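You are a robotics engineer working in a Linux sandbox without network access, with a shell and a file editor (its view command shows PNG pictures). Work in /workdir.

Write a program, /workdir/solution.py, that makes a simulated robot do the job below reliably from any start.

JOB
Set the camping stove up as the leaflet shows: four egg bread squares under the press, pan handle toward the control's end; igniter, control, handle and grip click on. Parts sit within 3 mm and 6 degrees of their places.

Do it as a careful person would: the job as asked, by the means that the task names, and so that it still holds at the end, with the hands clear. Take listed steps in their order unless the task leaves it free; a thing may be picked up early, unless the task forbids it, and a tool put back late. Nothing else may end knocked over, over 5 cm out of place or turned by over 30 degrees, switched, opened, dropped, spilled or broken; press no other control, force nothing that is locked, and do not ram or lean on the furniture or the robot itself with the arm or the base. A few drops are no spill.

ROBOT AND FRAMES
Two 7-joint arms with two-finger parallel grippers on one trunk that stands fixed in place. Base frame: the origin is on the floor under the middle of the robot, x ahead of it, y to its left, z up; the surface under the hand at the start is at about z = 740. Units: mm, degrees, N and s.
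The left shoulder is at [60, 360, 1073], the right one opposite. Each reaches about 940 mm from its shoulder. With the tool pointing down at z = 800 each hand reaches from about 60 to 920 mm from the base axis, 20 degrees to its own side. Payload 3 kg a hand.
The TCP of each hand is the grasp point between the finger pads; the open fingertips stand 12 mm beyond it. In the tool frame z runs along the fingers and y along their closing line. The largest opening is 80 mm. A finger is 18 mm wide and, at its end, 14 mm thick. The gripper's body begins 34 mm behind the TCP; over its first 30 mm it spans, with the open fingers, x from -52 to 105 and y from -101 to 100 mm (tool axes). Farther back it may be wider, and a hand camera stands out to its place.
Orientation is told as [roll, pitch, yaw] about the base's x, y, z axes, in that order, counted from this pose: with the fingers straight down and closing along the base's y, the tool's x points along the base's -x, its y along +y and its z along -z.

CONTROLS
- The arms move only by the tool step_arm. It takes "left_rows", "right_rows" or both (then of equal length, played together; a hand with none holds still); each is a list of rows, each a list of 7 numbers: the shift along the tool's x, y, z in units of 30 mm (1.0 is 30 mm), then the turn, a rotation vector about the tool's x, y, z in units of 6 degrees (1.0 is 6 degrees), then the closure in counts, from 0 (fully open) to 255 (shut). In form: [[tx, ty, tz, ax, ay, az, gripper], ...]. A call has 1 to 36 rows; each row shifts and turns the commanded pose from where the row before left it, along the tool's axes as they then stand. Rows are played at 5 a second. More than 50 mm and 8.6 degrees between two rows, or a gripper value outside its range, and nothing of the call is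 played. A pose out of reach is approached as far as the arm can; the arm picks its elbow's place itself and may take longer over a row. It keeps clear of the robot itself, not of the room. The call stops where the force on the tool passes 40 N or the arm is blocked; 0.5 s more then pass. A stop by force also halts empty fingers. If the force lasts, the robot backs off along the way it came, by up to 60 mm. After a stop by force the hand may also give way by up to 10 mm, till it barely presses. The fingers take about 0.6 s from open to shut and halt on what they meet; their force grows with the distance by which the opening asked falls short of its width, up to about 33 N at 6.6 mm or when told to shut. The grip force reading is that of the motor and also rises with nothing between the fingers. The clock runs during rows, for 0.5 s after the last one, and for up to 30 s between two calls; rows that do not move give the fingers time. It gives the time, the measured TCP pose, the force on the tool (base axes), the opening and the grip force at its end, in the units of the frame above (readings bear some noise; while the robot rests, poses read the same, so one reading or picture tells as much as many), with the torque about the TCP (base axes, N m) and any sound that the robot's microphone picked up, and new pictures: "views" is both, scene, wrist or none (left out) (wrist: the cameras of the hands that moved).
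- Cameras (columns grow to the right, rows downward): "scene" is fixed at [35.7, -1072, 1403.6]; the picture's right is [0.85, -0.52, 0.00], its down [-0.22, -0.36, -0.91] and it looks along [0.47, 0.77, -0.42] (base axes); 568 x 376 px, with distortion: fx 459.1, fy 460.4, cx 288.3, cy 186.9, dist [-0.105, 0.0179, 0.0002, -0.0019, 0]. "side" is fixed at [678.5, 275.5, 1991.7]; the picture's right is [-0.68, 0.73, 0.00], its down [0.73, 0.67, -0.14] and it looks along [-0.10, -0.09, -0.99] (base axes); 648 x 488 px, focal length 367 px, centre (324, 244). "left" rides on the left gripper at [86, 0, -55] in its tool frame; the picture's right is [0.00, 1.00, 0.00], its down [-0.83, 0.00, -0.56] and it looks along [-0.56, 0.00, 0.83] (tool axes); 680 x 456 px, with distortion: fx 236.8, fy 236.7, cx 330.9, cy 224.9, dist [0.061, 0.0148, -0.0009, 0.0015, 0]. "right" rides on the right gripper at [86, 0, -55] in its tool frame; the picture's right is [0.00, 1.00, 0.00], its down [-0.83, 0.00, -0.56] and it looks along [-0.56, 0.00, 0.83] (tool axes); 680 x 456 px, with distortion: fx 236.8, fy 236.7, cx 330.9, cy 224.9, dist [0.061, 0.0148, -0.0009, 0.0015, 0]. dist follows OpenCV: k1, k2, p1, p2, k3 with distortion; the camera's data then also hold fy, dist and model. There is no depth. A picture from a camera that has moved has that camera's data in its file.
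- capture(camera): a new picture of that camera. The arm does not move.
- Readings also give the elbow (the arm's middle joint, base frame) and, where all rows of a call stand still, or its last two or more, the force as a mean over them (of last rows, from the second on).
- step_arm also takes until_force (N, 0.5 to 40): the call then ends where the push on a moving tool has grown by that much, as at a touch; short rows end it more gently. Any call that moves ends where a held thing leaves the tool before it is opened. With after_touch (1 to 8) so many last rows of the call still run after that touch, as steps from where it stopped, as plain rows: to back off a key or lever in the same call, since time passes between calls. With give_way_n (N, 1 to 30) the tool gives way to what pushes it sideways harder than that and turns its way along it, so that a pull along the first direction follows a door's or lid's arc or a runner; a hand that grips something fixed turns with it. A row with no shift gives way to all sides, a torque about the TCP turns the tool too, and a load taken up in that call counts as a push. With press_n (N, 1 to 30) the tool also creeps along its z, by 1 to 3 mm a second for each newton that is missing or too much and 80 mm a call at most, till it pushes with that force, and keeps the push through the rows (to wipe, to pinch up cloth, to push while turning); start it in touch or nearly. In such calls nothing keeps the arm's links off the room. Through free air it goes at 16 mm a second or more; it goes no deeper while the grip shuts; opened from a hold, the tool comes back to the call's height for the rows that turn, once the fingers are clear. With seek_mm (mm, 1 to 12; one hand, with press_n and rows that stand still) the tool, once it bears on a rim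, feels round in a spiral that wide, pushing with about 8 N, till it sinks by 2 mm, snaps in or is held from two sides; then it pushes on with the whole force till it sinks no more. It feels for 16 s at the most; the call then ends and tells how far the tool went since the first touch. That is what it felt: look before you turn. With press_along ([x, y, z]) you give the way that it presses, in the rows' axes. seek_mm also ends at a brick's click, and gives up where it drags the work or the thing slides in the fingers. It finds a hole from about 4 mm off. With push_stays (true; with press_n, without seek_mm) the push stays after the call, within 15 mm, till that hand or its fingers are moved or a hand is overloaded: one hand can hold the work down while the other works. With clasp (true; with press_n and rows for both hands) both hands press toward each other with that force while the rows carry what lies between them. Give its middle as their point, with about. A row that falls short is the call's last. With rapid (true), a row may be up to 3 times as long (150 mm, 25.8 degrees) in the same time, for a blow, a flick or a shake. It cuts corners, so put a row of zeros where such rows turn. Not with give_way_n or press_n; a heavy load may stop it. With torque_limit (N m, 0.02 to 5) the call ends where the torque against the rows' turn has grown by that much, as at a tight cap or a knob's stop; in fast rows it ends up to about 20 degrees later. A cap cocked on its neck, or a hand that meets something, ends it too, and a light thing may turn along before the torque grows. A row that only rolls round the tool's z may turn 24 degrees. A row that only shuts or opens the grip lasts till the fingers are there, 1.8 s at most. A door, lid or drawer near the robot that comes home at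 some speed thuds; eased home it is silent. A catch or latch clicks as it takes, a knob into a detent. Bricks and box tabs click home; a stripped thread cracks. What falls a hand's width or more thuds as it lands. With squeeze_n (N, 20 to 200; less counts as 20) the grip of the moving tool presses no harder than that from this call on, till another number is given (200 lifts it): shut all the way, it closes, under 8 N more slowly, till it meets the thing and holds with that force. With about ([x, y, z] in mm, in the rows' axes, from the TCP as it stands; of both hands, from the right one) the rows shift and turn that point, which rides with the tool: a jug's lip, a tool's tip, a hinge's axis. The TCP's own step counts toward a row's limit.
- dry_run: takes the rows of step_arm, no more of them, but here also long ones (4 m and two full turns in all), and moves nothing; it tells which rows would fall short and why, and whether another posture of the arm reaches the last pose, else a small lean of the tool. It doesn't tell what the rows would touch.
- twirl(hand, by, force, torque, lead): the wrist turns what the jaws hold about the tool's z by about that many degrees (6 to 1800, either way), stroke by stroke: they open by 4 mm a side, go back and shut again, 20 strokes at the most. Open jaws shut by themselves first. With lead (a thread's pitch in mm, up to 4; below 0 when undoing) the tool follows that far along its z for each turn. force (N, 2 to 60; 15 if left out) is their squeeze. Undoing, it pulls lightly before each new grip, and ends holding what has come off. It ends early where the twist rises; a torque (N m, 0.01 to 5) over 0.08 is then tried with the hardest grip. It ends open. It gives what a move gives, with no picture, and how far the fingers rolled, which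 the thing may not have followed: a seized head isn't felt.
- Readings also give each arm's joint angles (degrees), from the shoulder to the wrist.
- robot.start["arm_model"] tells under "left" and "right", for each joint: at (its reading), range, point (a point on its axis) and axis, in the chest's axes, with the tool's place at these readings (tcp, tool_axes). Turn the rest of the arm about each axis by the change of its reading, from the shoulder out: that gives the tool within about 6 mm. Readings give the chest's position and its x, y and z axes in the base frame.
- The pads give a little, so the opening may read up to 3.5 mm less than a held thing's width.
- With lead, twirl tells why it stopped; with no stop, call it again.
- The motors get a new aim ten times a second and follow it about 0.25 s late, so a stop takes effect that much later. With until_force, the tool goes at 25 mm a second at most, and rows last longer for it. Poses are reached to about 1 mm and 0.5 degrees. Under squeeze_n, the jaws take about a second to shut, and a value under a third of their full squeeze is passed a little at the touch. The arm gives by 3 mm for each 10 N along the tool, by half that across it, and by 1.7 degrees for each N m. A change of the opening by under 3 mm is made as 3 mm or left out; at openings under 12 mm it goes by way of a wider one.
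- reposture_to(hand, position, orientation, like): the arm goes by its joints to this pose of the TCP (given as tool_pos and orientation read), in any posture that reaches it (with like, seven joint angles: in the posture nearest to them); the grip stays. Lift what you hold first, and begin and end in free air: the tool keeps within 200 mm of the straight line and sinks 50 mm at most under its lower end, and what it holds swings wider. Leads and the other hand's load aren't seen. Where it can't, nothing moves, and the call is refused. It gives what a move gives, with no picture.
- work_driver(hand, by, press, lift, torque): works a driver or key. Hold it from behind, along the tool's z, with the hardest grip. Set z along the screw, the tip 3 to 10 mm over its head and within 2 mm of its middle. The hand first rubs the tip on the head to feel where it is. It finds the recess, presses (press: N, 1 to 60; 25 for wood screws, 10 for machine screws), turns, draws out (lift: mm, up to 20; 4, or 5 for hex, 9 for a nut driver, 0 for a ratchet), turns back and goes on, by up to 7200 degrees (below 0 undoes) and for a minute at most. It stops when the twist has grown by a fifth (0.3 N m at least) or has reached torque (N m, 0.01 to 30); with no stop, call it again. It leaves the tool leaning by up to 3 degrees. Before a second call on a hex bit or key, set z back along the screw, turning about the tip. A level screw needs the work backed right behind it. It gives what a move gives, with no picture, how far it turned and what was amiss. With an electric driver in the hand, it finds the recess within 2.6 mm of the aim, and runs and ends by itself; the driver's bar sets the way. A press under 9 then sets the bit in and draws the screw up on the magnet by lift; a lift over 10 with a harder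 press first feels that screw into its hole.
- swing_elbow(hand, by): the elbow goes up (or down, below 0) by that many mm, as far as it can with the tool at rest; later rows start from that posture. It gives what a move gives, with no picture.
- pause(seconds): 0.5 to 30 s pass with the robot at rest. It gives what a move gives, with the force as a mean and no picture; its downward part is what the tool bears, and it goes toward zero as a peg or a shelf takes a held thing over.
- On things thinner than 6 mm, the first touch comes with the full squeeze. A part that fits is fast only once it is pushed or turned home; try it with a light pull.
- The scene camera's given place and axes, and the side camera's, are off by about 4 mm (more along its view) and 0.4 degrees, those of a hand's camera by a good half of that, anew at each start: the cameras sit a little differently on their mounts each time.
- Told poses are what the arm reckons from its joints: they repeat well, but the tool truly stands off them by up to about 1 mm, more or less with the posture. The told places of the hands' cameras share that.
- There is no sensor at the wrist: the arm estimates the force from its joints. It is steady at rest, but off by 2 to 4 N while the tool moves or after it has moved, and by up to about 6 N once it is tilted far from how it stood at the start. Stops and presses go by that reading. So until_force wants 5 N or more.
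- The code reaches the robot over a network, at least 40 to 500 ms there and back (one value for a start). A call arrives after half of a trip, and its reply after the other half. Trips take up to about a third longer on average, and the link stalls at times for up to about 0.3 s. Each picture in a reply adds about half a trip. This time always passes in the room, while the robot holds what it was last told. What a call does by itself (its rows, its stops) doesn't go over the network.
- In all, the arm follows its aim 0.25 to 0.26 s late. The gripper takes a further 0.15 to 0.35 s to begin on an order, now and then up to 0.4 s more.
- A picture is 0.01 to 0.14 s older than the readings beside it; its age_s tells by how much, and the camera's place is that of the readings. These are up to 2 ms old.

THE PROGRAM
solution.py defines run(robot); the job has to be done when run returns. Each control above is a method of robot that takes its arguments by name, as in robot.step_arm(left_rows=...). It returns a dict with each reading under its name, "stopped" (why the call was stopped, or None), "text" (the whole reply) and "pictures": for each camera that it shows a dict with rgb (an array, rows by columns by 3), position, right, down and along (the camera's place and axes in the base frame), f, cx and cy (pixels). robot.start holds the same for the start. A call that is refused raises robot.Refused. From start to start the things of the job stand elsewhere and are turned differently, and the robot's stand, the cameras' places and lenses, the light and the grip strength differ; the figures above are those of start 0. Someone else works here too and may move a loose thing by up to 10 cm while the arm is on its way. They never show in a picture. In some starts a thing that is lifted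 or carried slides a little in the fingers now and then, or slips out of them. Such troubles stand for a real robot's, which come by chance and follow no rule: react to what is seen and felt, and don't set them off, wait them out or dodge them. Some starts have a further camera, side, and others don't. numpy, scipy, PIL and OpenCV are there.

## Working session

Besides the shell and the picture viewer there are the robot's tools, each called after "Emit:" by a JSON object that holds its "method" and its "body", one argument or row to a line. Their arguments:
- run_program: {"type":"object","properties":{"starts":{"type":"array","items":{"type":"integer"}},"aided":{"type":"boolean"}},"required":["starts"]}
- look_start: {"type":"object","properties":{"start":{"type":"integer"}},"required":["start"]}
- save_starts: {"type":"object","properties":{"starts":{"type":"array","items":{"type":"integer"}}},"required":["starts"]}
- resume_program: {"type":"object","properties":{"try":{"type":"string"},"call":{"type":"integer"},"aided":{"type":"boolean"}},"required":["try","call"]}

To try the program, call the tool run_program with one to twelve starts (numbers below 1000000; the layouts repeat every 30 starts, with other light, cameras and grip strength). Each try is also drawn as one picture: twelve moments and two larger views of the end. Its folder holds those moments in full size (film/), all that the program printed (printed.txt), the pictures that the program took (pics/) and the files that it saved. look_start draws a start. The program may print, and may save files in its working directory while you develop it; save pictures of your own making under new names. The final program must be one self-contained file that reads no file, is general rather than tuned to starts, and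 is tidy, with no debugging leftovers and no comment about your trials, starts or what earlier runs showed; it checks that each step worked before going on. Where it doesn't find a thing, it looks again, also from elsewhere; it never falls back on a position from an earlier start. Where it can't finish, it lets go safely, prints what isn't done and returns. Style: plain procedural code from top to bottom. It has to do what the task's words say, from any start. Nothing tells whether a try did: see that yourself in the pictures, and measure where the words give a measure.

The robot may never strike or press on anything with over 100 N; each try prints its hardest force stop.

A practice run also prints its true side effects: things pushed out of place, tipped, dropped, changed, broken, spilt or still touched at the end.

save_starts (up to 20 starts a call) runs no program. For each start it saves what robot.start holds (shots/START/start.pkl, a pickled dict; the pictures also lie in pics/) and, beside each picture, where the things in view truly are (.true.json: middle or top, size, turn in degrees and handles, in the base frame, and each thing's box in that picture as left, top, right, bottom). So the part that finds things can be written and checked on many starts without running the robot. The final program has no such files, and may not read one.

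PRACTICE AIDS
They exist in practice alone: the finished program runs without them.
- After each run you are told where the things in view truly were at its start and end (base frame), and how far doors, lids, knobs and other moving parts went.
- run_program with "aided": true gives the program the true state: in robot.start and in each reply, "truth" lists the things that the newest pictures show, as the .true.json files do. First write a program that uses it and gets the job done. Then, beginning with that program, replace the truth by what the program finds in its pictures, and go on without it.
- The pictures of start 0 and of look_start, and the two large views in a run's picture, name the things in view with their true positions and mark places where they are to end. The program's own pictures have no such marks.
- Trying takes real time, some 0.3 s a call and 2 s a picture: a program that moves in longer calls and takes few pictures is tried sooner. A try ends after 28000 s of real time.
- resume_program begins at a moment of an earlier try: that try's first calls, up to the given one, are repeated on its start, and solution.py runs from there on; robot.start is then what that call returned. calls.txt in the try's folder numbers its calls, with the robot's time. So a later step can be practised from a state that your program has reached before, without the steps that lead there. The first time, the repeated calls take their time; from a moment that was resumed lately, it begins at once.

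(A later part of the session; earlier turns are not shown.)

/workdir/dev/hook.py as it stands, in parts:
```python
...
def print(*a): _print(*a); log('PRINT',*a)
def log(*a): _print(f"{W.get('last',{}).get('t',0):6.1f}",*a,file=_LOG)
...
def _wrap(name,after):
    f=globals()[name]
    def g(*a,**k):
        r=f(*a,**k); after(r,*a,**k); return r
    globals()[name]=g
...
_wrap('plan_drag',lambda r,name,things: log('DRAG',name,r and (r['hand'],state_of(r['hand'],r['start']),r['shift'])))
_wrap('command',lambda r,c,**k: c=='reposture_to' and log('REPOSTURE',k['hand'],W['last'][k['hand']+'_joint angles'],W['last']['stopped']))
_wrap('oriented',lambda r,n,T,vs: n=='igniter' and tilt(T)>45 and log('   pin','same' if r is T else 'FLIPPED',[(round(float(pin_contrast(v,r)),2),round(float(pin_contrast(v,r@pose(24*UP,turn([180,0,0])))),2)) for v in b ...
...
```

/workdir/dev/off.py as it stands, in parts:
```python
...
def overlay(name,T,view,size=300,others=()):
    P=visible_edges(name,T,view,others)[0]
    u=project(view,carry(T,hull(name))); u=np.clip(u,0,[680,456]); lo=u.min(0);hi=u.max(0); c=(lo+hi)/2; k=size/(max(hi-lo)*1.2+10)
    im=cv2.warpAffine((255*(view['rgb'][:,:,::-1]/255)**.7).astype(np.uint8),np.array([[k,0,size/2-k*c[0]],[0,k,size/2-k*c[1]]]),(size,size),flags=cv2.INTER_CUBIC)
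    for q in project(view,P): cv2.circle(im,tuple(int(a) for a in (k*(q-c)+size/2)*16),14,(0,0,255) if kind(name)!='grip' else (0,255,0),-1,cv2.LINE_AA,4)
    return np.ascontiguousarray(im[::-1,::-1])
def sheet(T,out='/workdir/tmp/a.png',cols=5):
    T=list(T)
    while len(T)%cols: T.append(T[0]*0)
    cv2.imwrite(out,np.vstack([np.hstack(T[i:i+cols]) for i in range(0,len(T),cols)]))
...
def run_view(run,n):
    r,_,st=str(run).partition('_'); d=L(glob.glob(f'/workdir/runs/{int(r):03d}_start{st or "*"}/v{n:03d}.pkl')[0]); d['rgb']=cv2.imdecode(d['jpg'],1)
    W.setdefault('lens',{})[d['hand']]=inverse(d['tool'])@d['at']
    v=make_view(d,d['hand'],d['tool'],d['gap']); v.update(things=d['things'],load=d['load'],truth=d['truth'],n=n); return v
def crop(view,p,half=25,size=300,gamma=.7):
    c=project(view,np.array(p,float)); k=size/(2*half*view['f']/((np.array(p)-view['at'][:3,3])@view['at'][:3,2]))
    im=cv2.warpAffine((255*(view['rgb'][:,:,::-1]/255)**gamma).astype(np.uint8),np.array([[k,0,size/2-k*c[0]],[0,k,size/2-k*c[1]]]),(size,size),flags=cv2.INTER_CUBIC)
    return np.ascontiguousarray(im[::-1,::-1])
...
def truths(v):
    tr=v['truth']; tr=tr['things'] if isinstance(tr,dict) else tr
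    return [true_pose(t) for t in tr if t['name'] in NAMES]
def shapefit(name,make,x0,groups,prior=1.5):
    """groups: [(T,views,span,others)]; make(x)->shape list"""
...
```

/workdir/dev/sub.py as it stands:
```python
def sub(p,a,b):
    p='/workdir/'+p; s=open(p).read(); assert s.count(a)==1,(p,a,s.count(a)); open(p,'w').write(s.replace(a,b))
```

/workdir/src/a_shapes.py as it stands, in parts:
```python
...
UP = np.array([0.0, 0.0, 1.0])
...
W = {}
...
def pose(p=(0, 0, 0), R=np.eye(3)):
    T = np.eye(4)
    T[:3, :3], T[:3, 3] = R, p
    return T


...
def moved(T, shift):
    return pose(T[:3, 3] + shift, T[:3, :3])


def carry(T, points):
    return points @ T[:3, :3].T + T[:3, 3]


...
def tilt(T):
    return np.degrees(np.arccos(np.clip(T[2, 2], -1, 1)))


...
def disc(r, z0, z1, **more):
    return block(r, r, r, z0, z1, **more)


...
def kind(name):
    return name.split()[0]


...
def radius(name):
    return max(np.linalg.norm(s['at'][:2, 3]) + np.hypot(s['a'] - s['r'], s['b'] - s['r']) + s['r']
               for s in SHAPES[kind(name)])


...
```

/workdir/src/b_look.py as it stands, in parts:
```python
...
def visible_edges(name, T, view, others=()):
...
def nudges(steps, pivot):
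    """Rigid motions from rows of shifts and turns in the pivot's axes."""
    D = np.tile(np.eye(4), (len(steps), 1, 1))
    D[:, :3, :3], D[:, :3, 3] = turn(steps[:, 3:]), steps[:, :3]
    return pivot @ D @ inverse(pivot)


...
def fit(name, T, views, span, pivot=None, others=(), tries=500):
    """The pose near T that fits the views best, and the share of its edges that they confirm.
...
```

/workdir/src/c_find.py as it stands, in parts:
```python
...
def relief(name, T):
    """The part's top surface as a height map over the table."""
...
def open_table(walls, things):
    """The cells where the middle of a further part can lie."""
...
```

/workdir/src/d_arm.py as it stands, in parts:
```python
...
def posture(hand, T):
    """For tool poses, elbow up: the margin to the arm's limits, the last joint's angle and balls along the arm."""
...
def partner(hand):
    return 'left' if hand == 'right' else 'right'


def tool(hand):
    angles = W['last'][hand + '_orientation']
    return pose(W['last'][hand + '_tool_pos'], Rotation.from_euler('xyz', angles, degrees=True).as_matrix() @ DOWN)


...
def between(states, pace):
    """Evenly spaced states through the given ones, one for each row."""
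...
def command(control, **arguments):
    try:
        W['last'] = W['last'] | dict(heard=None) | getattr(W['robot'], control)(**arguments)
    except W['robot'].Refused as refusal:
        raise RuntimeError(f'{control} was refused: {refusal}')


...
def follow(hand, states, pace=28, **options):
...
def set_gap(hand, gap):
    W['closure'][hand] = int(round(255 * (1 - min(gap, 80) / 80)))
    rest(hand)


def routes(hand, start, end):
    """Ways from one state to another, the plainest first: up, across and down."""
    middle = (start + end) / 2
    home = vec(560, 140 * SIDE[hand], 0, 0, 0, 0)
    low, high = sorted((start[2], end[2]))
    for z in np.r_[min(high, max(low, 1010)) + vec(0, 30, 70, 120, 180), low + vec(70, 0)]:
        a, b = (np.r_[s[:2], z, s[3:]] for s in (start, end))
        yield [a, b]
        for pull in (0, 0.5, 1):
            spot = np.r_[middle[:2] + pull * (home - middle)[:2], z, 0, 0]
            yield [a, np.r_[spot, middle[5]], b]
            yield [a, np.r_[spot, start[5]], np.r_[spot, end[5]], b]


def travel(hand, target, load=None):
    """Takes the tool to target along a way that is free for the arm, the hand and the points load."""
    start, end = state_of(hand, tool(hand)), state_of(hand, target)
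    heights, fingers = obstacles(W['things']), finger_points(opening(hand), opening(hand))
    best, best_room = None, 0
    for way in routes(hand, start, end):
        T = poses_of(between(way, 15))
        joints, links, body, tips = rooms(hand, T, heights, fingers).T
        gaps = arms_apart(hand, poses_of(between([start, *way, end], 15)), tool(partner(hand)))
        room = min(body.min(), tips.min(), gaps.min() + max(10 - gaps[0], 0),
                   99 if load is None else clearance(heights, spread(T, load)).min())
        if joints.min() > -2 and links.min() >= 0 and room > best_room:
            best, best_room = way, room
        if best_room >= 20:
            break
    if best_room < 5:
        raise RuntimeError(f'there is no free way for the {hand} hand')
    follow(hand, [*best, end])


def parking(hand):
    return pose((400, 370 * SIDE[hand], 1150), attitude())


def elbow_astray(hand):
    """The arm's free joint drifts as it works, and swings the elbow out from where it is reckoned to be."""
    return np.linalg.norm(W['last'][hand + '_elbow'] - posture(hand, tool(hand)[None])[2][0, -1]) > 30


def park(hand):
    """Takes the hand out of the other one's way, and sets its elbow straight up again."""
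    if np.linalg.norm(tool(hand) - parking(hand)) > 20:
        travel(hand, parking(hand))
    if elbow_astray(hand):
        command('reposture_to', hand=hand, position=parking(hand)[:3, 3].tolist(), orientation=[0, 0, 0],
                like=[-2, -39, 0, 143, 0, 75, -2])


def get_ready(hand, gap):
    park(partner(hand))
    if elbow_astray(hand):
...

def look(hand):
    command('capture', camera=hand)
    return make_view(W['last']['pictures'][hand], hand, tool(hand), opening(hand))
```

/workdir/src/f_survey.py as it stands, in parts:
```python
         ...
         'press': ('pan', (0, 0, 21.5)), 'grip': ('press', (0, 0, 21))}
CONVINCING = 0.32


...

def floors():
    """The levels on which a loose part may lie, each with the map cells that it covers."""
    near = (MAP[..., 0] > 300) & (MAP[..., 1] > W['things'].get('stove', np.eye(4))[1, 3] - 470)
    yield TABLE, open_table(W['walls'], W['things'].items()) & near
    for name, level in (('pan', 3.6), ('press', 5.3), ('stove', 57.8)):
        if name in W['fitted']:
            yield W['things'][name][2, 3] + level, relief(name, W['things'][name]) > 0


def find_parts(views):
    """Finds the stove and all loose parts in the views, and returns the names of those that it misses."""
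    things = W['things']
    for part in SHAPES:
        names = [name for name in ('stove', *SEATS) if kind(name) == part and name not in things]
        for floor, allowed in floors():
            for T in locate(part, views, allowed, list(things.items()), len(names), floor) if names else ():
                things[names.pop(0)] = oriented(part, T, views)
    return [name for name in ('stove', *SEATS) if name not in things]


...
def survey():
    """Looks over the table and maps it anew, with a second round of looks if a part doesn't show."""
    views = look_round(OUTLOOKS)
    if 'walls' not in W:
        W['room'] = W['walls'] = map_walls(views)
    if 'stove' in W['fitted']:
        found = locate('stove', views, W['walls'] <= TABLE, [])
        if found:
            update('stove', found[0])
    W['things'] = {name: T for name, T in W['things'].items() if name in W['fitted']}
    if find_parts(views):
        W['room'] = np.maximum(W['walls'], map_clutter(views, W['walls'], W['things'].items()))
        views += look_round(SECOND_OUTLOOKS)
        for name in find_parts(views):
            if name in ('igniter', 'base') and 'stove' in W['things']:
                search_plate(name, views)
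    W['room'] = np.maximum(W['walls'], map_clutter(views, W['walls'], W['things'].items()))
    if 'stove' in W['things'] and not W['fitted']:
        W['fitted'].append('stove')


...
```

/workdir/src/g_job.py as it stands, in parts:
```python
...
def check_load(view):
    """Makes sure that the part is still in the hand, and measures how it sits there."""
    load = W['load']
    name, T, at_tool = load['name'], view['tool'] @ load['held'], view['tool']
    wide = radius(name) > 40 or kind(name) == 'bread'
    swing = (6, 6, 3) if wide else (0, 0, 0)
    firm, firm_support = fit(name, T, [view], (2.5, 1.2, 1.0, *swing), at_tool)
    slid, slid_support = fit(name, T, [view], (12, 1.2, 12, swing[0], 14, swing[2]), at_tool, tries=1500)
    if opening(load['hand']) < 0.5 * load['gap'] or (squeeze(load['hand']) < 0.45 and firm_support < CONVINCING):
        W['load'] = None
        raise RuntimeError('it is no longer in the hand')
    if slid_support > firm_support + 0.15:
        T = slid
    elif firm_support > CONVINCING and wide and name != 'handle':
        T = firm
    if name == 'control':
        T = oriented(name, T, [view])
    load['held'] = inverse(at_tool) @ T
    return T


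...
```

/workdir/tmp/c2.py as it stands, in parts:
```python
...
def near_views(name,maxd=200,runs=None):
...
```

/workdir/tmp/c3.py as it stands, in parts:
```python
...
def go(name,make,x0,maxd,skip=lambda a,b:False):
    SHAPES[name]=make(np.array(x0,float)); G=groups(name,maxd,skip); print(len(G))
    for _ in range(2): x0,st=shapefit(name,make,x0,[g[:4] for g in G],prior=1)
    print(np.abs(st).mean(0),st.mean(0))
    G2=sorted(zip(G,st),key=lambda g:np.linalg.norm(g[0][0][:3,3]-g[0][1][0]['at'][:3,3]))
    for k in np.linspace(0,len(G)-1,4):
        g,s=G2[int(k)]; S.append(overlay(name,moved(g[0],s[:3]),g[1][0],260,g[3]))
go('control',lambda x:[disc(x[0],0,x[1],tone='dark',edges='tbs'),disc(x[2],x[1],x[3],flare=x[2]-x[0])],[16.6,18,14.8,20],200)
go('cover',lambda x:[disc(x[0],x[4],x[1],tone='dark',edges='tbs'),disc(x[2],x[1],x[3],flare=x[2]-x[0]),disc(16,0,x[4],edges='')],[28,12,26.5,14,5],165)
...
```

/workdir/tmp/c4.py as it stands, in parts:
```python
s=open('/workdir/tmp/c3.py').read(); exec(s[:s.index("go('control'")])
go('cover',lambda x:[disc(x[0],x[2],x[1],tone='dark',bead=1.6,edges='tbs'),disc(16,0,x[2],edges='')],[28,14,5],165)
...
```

View /workdir/tmp/a.png

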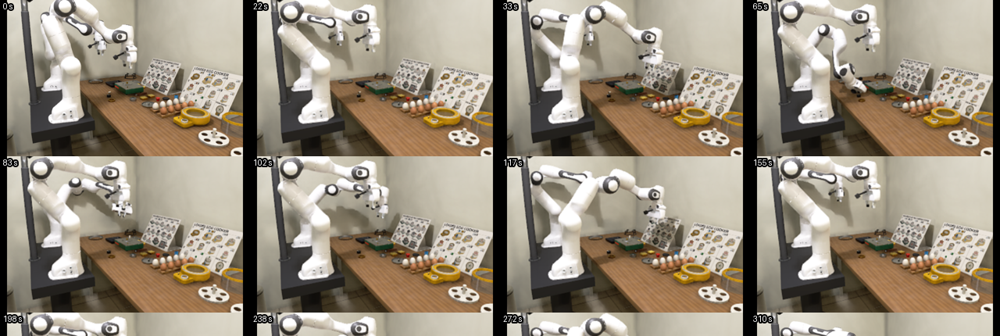

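```bash
cd /workdir; cat > tmp/e.py <<'E'
exec(open('dev/sub.py').read())
sub('src/d_arm.py',"""    follow(hand, [*best, end])
""","""    states = between([start, *best, end], 27)
    for part in np.array_split(states, len(states) // 14 + 1):
        follow(hand, part[int(len(part) > 1 and part[0] is start):])
        lift_elbow(hand)
""".replace("part[int(len(part) > 1 and part[0] is start):]","part").replace("between([start, *best, end], 27)","between([start, *best, end], 27)[1:]"))
s=open('src/d_arm.py').read()
a=s.index('def elbow_astray'); b=s.index('def look(hand)')
s=s[:a]+'''def park(hand):
    if np.linalg.norm(tool(hand) - parking(hand)) > 20:
        travel(hand, parking(hand))


def get_ready(hand, gap):
    park(partner(hand))
    set_gap(hand, gap)


'''+s[b:]
s=s.replace("def routes(",'''def lift_elbow(hand):
    """Leaning the tool swings the elbow aside, out of the space that was found free for it."""
    if np.linalg.norm(W['last'][hand + '_elbow'] - posture(hand, tool(hand)[None])[2][0, -1]) > 35:
        command('swing_elbow', hand=hand, by=100)


def routes(''')
open('src/d_arm.py','w').write(s)
sub('dev/hook.py',"_wrap('command',lambda r,c,**k: c=='reposture_to' and log('REPOSTURE',k['hand'],W['last'][k['hand']+'_joint angles'],W['last']['stopped']))",
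"""_le=lift_elbow
def lift_elbow(hand):
    el=lambda: round(np.linalg.norm(W['last'][hand+'_elbow']-posture(hand,tool(hand)[None])[2][0,-1])); a=el(); y=W['last'][hand+'_elbow'][1]; _le(hand)
    if a>35: log('REPOSTURE',hand,a,el(),'y',y,tool(hand)[:3,3].round(),W['last']['stopped'] or '')""")
sub('src/f_survey.py',"""    for name, level in (('pan', 3.6), ('press', 5.3), ('stove', 57.8)):
        if name in W['fitted']:
            yield W['things'][name][2, 3] + level, relief(name, W['things'][name]) > 0
""","""    vacant = open_table(0 * W['walls'], [thing for thing in W['things'].items() if kind(thing[0]) == part])
    for name, level in (('pan', 3.6), ('press', 5.3), ('stove', 57.8)):
        if name in W['fitted'] and not (name == 'stove' and part in PALE):
            yield W['things'][name][2, 3] + level, vacant & (relief(name, W['things'][name]) > 0)
""")
sub('src/f_survey.py',"def floors():","def floors(part):")
sub('src/f_survey.py',"in floors():","in floors(part) if names else ():")
sub('src/f_survey.py',"if name in ('igniter', 'base') and","if name in PALE and")
sub('src/f_survey.py',"CONVINCING = 0.32\n","PALE = ('igniter', 'base')\nCONVINCING = 0.32\n")
sub('src/g_job.py',"""    wide = radius(name) > 40 or kind(name) == 'bread'
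    swing = (6, 6, 3) if wide else (0, 0, 0)
    firm, firm_support = fit(name, T, [view], (2.5, 1.2, 1.0, *swing), at_tool)
""","""    wide = radius(name) > 40
    swing = (6, 6, 5) if wide else (0, 0, 0)
    firm, firm_support = fit(name, T, [view], (4 if wide else 2, 1.2, 1.0, *swing), at_tool)
""")
E
python3 tmp/e.py
cat > tmp/c10.py <<'E'
s=open('/workdir/tmp/c3.py').read(); exec(s[:s.index("go('control'")])
G=[]
for a,b,T,d,tl in near_views('igniter',165):
    v=run_view(a,b); B=v['tool']@v['load']['held'] if v['load'] and v['load']['name']=='igniter' else v['things'].get('igniter')
    if B is None or np.linalg.norm(carry(B,12*UP)[:2]-T[:2,3])>4 or abs(tilt(B)-tl)>5 or a=='17_6': continue
    B=moved(B,(T[:3,3]-carry(B,12*UP))*[1,1,0]); B[2,3]=T[2,3]+(7 if tl>45 else 0)
    oth=[x for x in truths(v) if x[0]!='igniter' and np.linalg.norm(x[1][:3,3]-T[:3,3])<200]
    if len(visible_edges('igniter',B,v,oth)[0])>20: G.append((B,[v],(.8,.8,.5,.5,.5,3 if tl>45 else .01),oth,(a,b,tl,int(d))))
print([g[4] for g in G])
G.sort(key=lambda g:g[4][3]); pick=[G[int(k)] for k in np.linspace(0,len(G)-1,6)]
S=[crop(g[1][0],carry(g[0],14*UP),21,170,.9) for g in pick]
make=lambda x:[disc(x[0],0,x[1],wall=x[4],tone='grey',edges='tbus'),disc(x[2],x[1],x[3],flare=x[2]-x[0]),disc(x[5],x[3],30,edges='s')]
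x0=[7,22,5.5,24,3.7,.8]
for _ in range(2): x0,st=shapefit('igniter',make,x0,[g[:4] for g in G],prior=.7)
S+=[overlay('igniter',nudges(st[[h is g for h in G]],pose(g[0][:3,3]))[0]@g[0],g[1][0],170,g[3]) for g in pick]
sheet(S,cols=6)
E
python3 tmp/c10.py
```

```text
[('20_6', 8, 90, 145), ('20_6', 9, 90, 109), ('20_6', 10, 90, 147), ('21_6', 8, 90, 146), ('21_6', 9, 90, 109), ('21_6', 10, 90, 147), ('21_6', 12, 1, 109), ('21_6', 13, 0, 115), ('21_6', 14, 0, 152), ('21_6', 15, 1, 112), ('21_6', 16, 0, 145), ('21_6', 18, 0, 143), ('21_6', 19, 0, 143), ('21_6', 35, 0, 130), ('21_6', 36, 0, 129), ('21_6', 38, 0, 161), ('21_6', 39, 0, 160), ('21_6', 41, 0, 155), ('21_6', 42, 0, 157), ('21_6', 44, 0, 152), ('21_6', 45, 0, 150), ('23_6', 16, 90, 157), ('23_6', 17, 90, 115), ('23_6', 18, 90, 158), ('23_6', 20, 0, 109), ('23_6', 21, 0, 116), ('23_6', 22, 0, 152), ('23_6', 23, 1, 112), ('23_6', 25, 0, 144), ('23_6', 36, 0, 133), ('23_6', 37, 0, 135), ('23_6', 39, 0, 159), ('23_6', 40, 0, 157), ('23_6', 45, 0, 153), ('23_6', 46, 0, 152), ('23_9', 8, 90, 161), ('23_9', 9, 90, 113), ('23_9', 10, 90, 161), ('23_9', 11, 90, 164), ('23_9', 12, 2, 106), ('23_9', 13, 0, 112), ('23_9', 14, 0, 148), ('23_9', 15, 0, 108), ('23_9', 17, 0, 156), ('23_9', 22, 0, 158), ('23_9', 23, 0, 158), ('23_9', 25, 0, 129), ('23_9', 26, 0, 130), ('23_9', 28, 0, 149), ('23_9', 29, 0, 146), ('23_9', 31, 0, 156), ('23_9', 32, 0, 157), ('27_1', 8, 90, 162), ('27_1', 9, 1, 103), ('27_1', 10, 0, 109), ('27_6', 8, 90, 145), ('27_6', 9, 90, 109), ('27_6', 10, 90, 147), ('27_6', 12, 1, 109), ('27_6', 13, 0, 115), ('27_6', 14, 0, 152), ('27_6', 15, 0, 111), ('27_6', 26, 0, 129), ('27_6', 27, 0, 127), ('27_6', 29, 0, 158), ('27_6', 30, 0, 160), ('27_6', 32, 0, 153), ('27_6', 33, 0, 157), ('27_6', 38, 0, 150), ('27_6',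 39, 0, 151)]
igniter [ 7.04 21.99  5.06 24.17  3.82  0.95] +- [0.01 0.06 0.03 0.06 0.07 0.03] inl 0.67
igniter [ 7.04 22.    5.05 24.16  3.81  0.95] +- [0.01 0.06 0.03 0.06 0.07 0.03] inl 0.67
```

View /workdir/tmp/a.png

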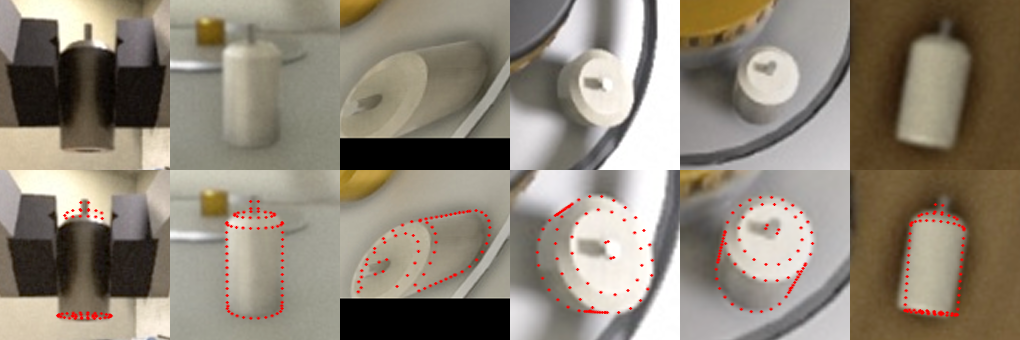

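```bash
cd /workdir && wc -l src/*.py && cat src/a_shapes.py
```

```text
  212 src/a_shapes.py
  209 src/b_look.py
  217 src/c_find.py
  263 src/d_arm.py
  193 src/e_plan.py
  172 src/f_survey.py
  159 src/g_job.py
  283 src/h_main.py
 1708 total
"""Sets up the camping stove as its leaflet shows.

The hand cameras find the parts by colour and measure them by their edges. Each grip
and each path is checked against a height map of the table before the arm moves, and
each part is measured again once it is in its place. Units: mm, degrees, N.
"""
import itertools

import cv2
import numpy as np
from scipy.spatial.transform import Rotation

SIDE = {'left': 1, 'right': -1}
DOWN = np.diag([-1.0, 1.0, -1.0])
UP = np.array([0.0, 0.0, 1.0])
LENS = np.array([86.0, 0.0, -55.0])
TABLE = 740.0

# All that the program has learnt about the robot and the room.
W = {}


# ---------------------------------------------------------------- poses

def vec(*values):
    return np.array(values, float)


def unit(v):
    return v / (np.linalg.norm(v, axis=-1, keepdims=True) + 1e-9)


def turn(rotvec):
    return Rotation.from_rotvec(np.radians(np.asarray(rotvec, float))).as_matrix()


def spin(angle):
    return turn([0, 0, angle])


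def wrap(angle, period=360.0):
    return (angle + period / 2) % period - period / 2


def pose(p=(0, 0, 0), R=np.eye(3)):
    T = np.eye(4)
    T[:3, :3], T[:3, 3] = R, p
    return T


def flat(x, y, z, yaw=0.0):
    return pose((x, y, z), spin(yaw))


def moved(T, shift):
    return pose(T[:3, 3] + shift, T[:3, :3])


def carry(T, points):
    return points @ T[:3, :3].T + T[:3, 3]


def inverse(T):
    return pose(-T[:3, :3].T @ T[:3, 3], T[:3, :3].T)


def heading(v):
    return np.degrees(np.arctan2(v[1], v[0]))


def tilt(T):
    return np.degrees(np.arccos(np.clip(T[2, 2], -1, 1)))


def apart(A, B):
    return np.linalg.norm(A[:2, 3] - B[:2, 3])


def attitude(yaw=0.0, pitch=0.0, roll=0.0):
    """Tool axes. The camera looks toward yaw, and a positive pitch lifts it."""
    return spin(yaw) @ turn([roll, pitch, 0]) @ DOWN


# ---------------------------------------------------------------- shapes of the parts

def block(a, b, r, z0, z1, x=0.0, y=0.0, yaw=0.0, wall=np.inf, flare=0.0, bead=0.0, tone=None, edges='t'):
    """A prism with half sizes a and b and corner radius r, narrower by flare at its foot.

    edges names the outlines that show well: top, bottom, inner top, inner underside and sides.
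    bead is the radius to which the top edges are rounded; they then show only against what lies behind.
    """
    return dict(a=a, b=b, r=r, z0=z0, z1=z1, at=flat(x, y, 0, yaw), wall=wall, flare=flare, bead=bead,
                tone=tone, edges=edges)


def disc(r, z0, z1, **more):
    return block(r, r, r, z0, z1, **more)


def radial(r0, r1, width, z0, z1, yaw, **more):
    x, y, _ = spin(yaw) @ vec((r0 + r1) / 2, 0, 0)
    return block((r1 - r0) / 2, width / 2, 0.5, z0, z1, x, y, yaw, **more)


DIAGONALS = (45, 135, 225, 315)
SHAPES = {
    'stove': [block(118, 88, 1, 54, 57.8, tone='grey'), block(120, 90, 5, 0, 54, edges=''),
              disc(49, 57.8, 62.3, x=-30), disc(8, 62, 75, x=-30, tone='brass', edges='ts'),
              disc(3.3, 58, 69.5, x=88, y=-55, edges='ts'), disc(3, 62, 74, x=-30, y=-40, edges=''),
              block(5, 8, 1, 20, 34, x=60, y=97, edges='')],
    'pan': [block(80, 80, 17, 0, 26.6, wall=2.4, flare=4, bead=1.2, edges='ti'),
            block(75, 75, 10, 0, 3.6, tone='dark', edges=''),
            block(16.5, 11, 0.5, 19.5, 23, x=96.5, tone='grey'), disc(3.3, 23, 33, x=100, edges='')],
    'bowl': [disc(80, 0, 15, wall=3, flare=2.4), disc(77, 0, 2.8, wall=24.6, tone='grey', edges='i')],
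    'press': [block(66, 66, 10, 0, 5.3, tone='grey'), disc(11.3, 5.3, 21, edges='ts'), disc(3.3, 21, 34, edges='')],
    'stand': [disc(73.6, 0, 5.4, wall=6.8, tone='dark', edges='tbiu')]
    + [radial(35, 73, 4.7, 36, 47, a, tone='dark', edges='tb') for a in DIAGONALS]
    + [radial(65, 73, 4.7, 6, 36, a, edges='') for a in DIAGONALS],
    'bread': [block(24.1, 24.1, 6, 0, 17.4, tone='yellow')],
    'grip': [disc(17, 20.5, 24, tone='red'), disc(15.1, 24, 26, flare=-1.9), disc(11.7, 0, 20.5, edges='bs')],
    'ring': [disc(28, 0, 11.2, wall=10.7, tone='brass', edges='tis')],
    'cover': [disc(27.9, 5.3, 14, bead=1.6, tone='dark', edges='tbs'), disc(16, 0, 5.3, edges='')],
    'base': [disc(27, 0, 18.2, wall=18.7, tone='grey', edges='ts'), disc(16.4, 18.2, 23.2, wall=8.2, edges='ti')],
    'control': [disc(17, 0, 17.8, tone='dark', edges='tbs'), disc(15, 17.8, 20, flare=-2)],
    'handle': [disc(12, 0, 15.2, tone='grey'), block(51.5, 11, 3, 1, 13.8, x=63.5, tone='brown')],
    'igniter': [disc(7, 0, 22, wall=3.7, tone='grey', edges='bus'), disc(5.5, 22, 24, flare=-1.5),
                disc(0.8, 24, 30, edges='s')],
}

# After how many degrees a part looks the same again; 0 for a round one.
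PERIOD = dict(stove=360, pan=360, bowl=0, press=90, stand=90, bread=90, grip=0, ring=0, cover=0,
              base=0, control=0, handle=360, igniter=0)


def kind(name):
    return name.split()[0]


def beyond(s, q):
    """How far points in a prism's own axes lie outside its top outline."""
    dx, dy = np.abs(q[..., 0]) - s['a'] + s['r'], np.abs(q[..., 1]) - s['b'] + s['r']
    return np.hypot(np.maximum(dx, 0), np.maximum(dy, 0)) + np.minimum(np.maximum(dx, dy), 0) - s['r']


def inside(name, points, skin=0.0):
    """Which points in the part's frame lie within skin of its material."""
    hit = np.zeros(points.shape[:-1], bool)
    for s in SHAPES[kind(name)]:
        q = carry(inverse(s['at']), points)
        d = beyond(s, q) + s['flare'] * (s['z1'] - q[..., 2]) / (s['z1'] - s['z0'])
        top = s['z1'] - s['bead'] + skin
        hit |= (d < skin) & (d > -s['wall'] - skin) & (q[..., 2] > s['z0'] - skin) & (q[..., 2] < top)
    return hit


def loop(s, z, inset, step):
    """Points and tangents round a prism, inset from its top outline."""
    r = max(s['r'] - inset, 0.1)
    a, b = s['a'] - s['r'], s['b'] - s['r']
    points, tangents = [], []
    for k, (u, v) in enumerate([(a, b), (b, a)] * 2):
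        length = 2 * v + np.pi * r / 2
        n = max(round(length / step), 1)
        t = (np.arange(n) + 0.5) * length / n
        angle = np.maximum(t - 2 * v, 0) / r
        R = s['at'][:3, :3] @ spin(90 * k)
        points.append(np.c_[u + r * np.cos(angle), np.minimum(t - v, v) + r * np.sin(angle), 0 * t + z] @ R.T)
        tangents.append(np.c_[-np.sin(angle), np.cos(angle), 0 * t] @ R.T)
    return np.vstack(points) + s['at'][:3, 3], np.vstack(tangents)


def radius(name):
    return max(np.linalg.norm(s['at'][:2, 3]) + np.hypot(s['a'] - s['r'], s['b'] - s['r']) + s['r']
               for s in SHAPES[kind(name)])


def height(name):
    return max(s['z1'] for s in SHAPES[kind(name)])


def outline(name, eye):
    """Points and tangents on the part's edges, in its frame, as seen from eye."""
    step = 1.5 + radius(name) / 22
    lines = []
    for s in SHAPES[kind(name)]:
        for edge, z, inset, bead in (('t', s['z1'], 0, s['bead']), ('b', s['z0'], s['flare'], 0),
                                     ('i', s['z1'], s['wall'], -s['bead']), ('u', s['z0'], s['wall'], 0)):
            if edge in s['edges']:
                points, tangents = loop(s, z - abs(bead), inset + bead, step)
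                across = unit(np.cross(tangents, eye - points))
                sharp = np.sign(bead) * across[:, 2] > -0.2
                lines.append(((points + bead * across)[sharp], tangents[sharp]))
        towards = eye - s['at'][:3, 3]
        if 's' in s['edges'] and np.hypot(*towards[:2]) > 1.5 * s['r']:
            z = np.arange(s['z0'] + 1.5, s['z1'] - 1, min(step, 2.5))
            for side in (-1, 1):
                angle = heading(towards) + side * np.degrees(np.arccos(s['r'] / np.hypot(*towards[:2])))
                slant = UP + spin(angle) @ vec(s['flare'] / (s['z1'] - s['z0']), 0, 0)
                top = s['at'][:3, 3] + spin(angle) @ vec(s['r'], 0, s['z1'])
                lines.append((top + (z - s['z1'])[:, None] * slant, np.tile(slant, (len(z), 1))))
    return np.vstack([p for p, _ in lines]), np.vstack([t for _, t in lines])


def hull(name, step=4.0):
    """Points all over the part's outside, in its frame."""
    points = []
    for s in SHAPES[kind(name)]:
        for f in np.linspace(0, 1, int((s['z1'] - s['z0']) / step) + 2):
            points.append(loop(s, s['z1'] + f * (s['z0'] - s['z1']), f * s['flare'], step)[0])
    return np.vstack(points)
```

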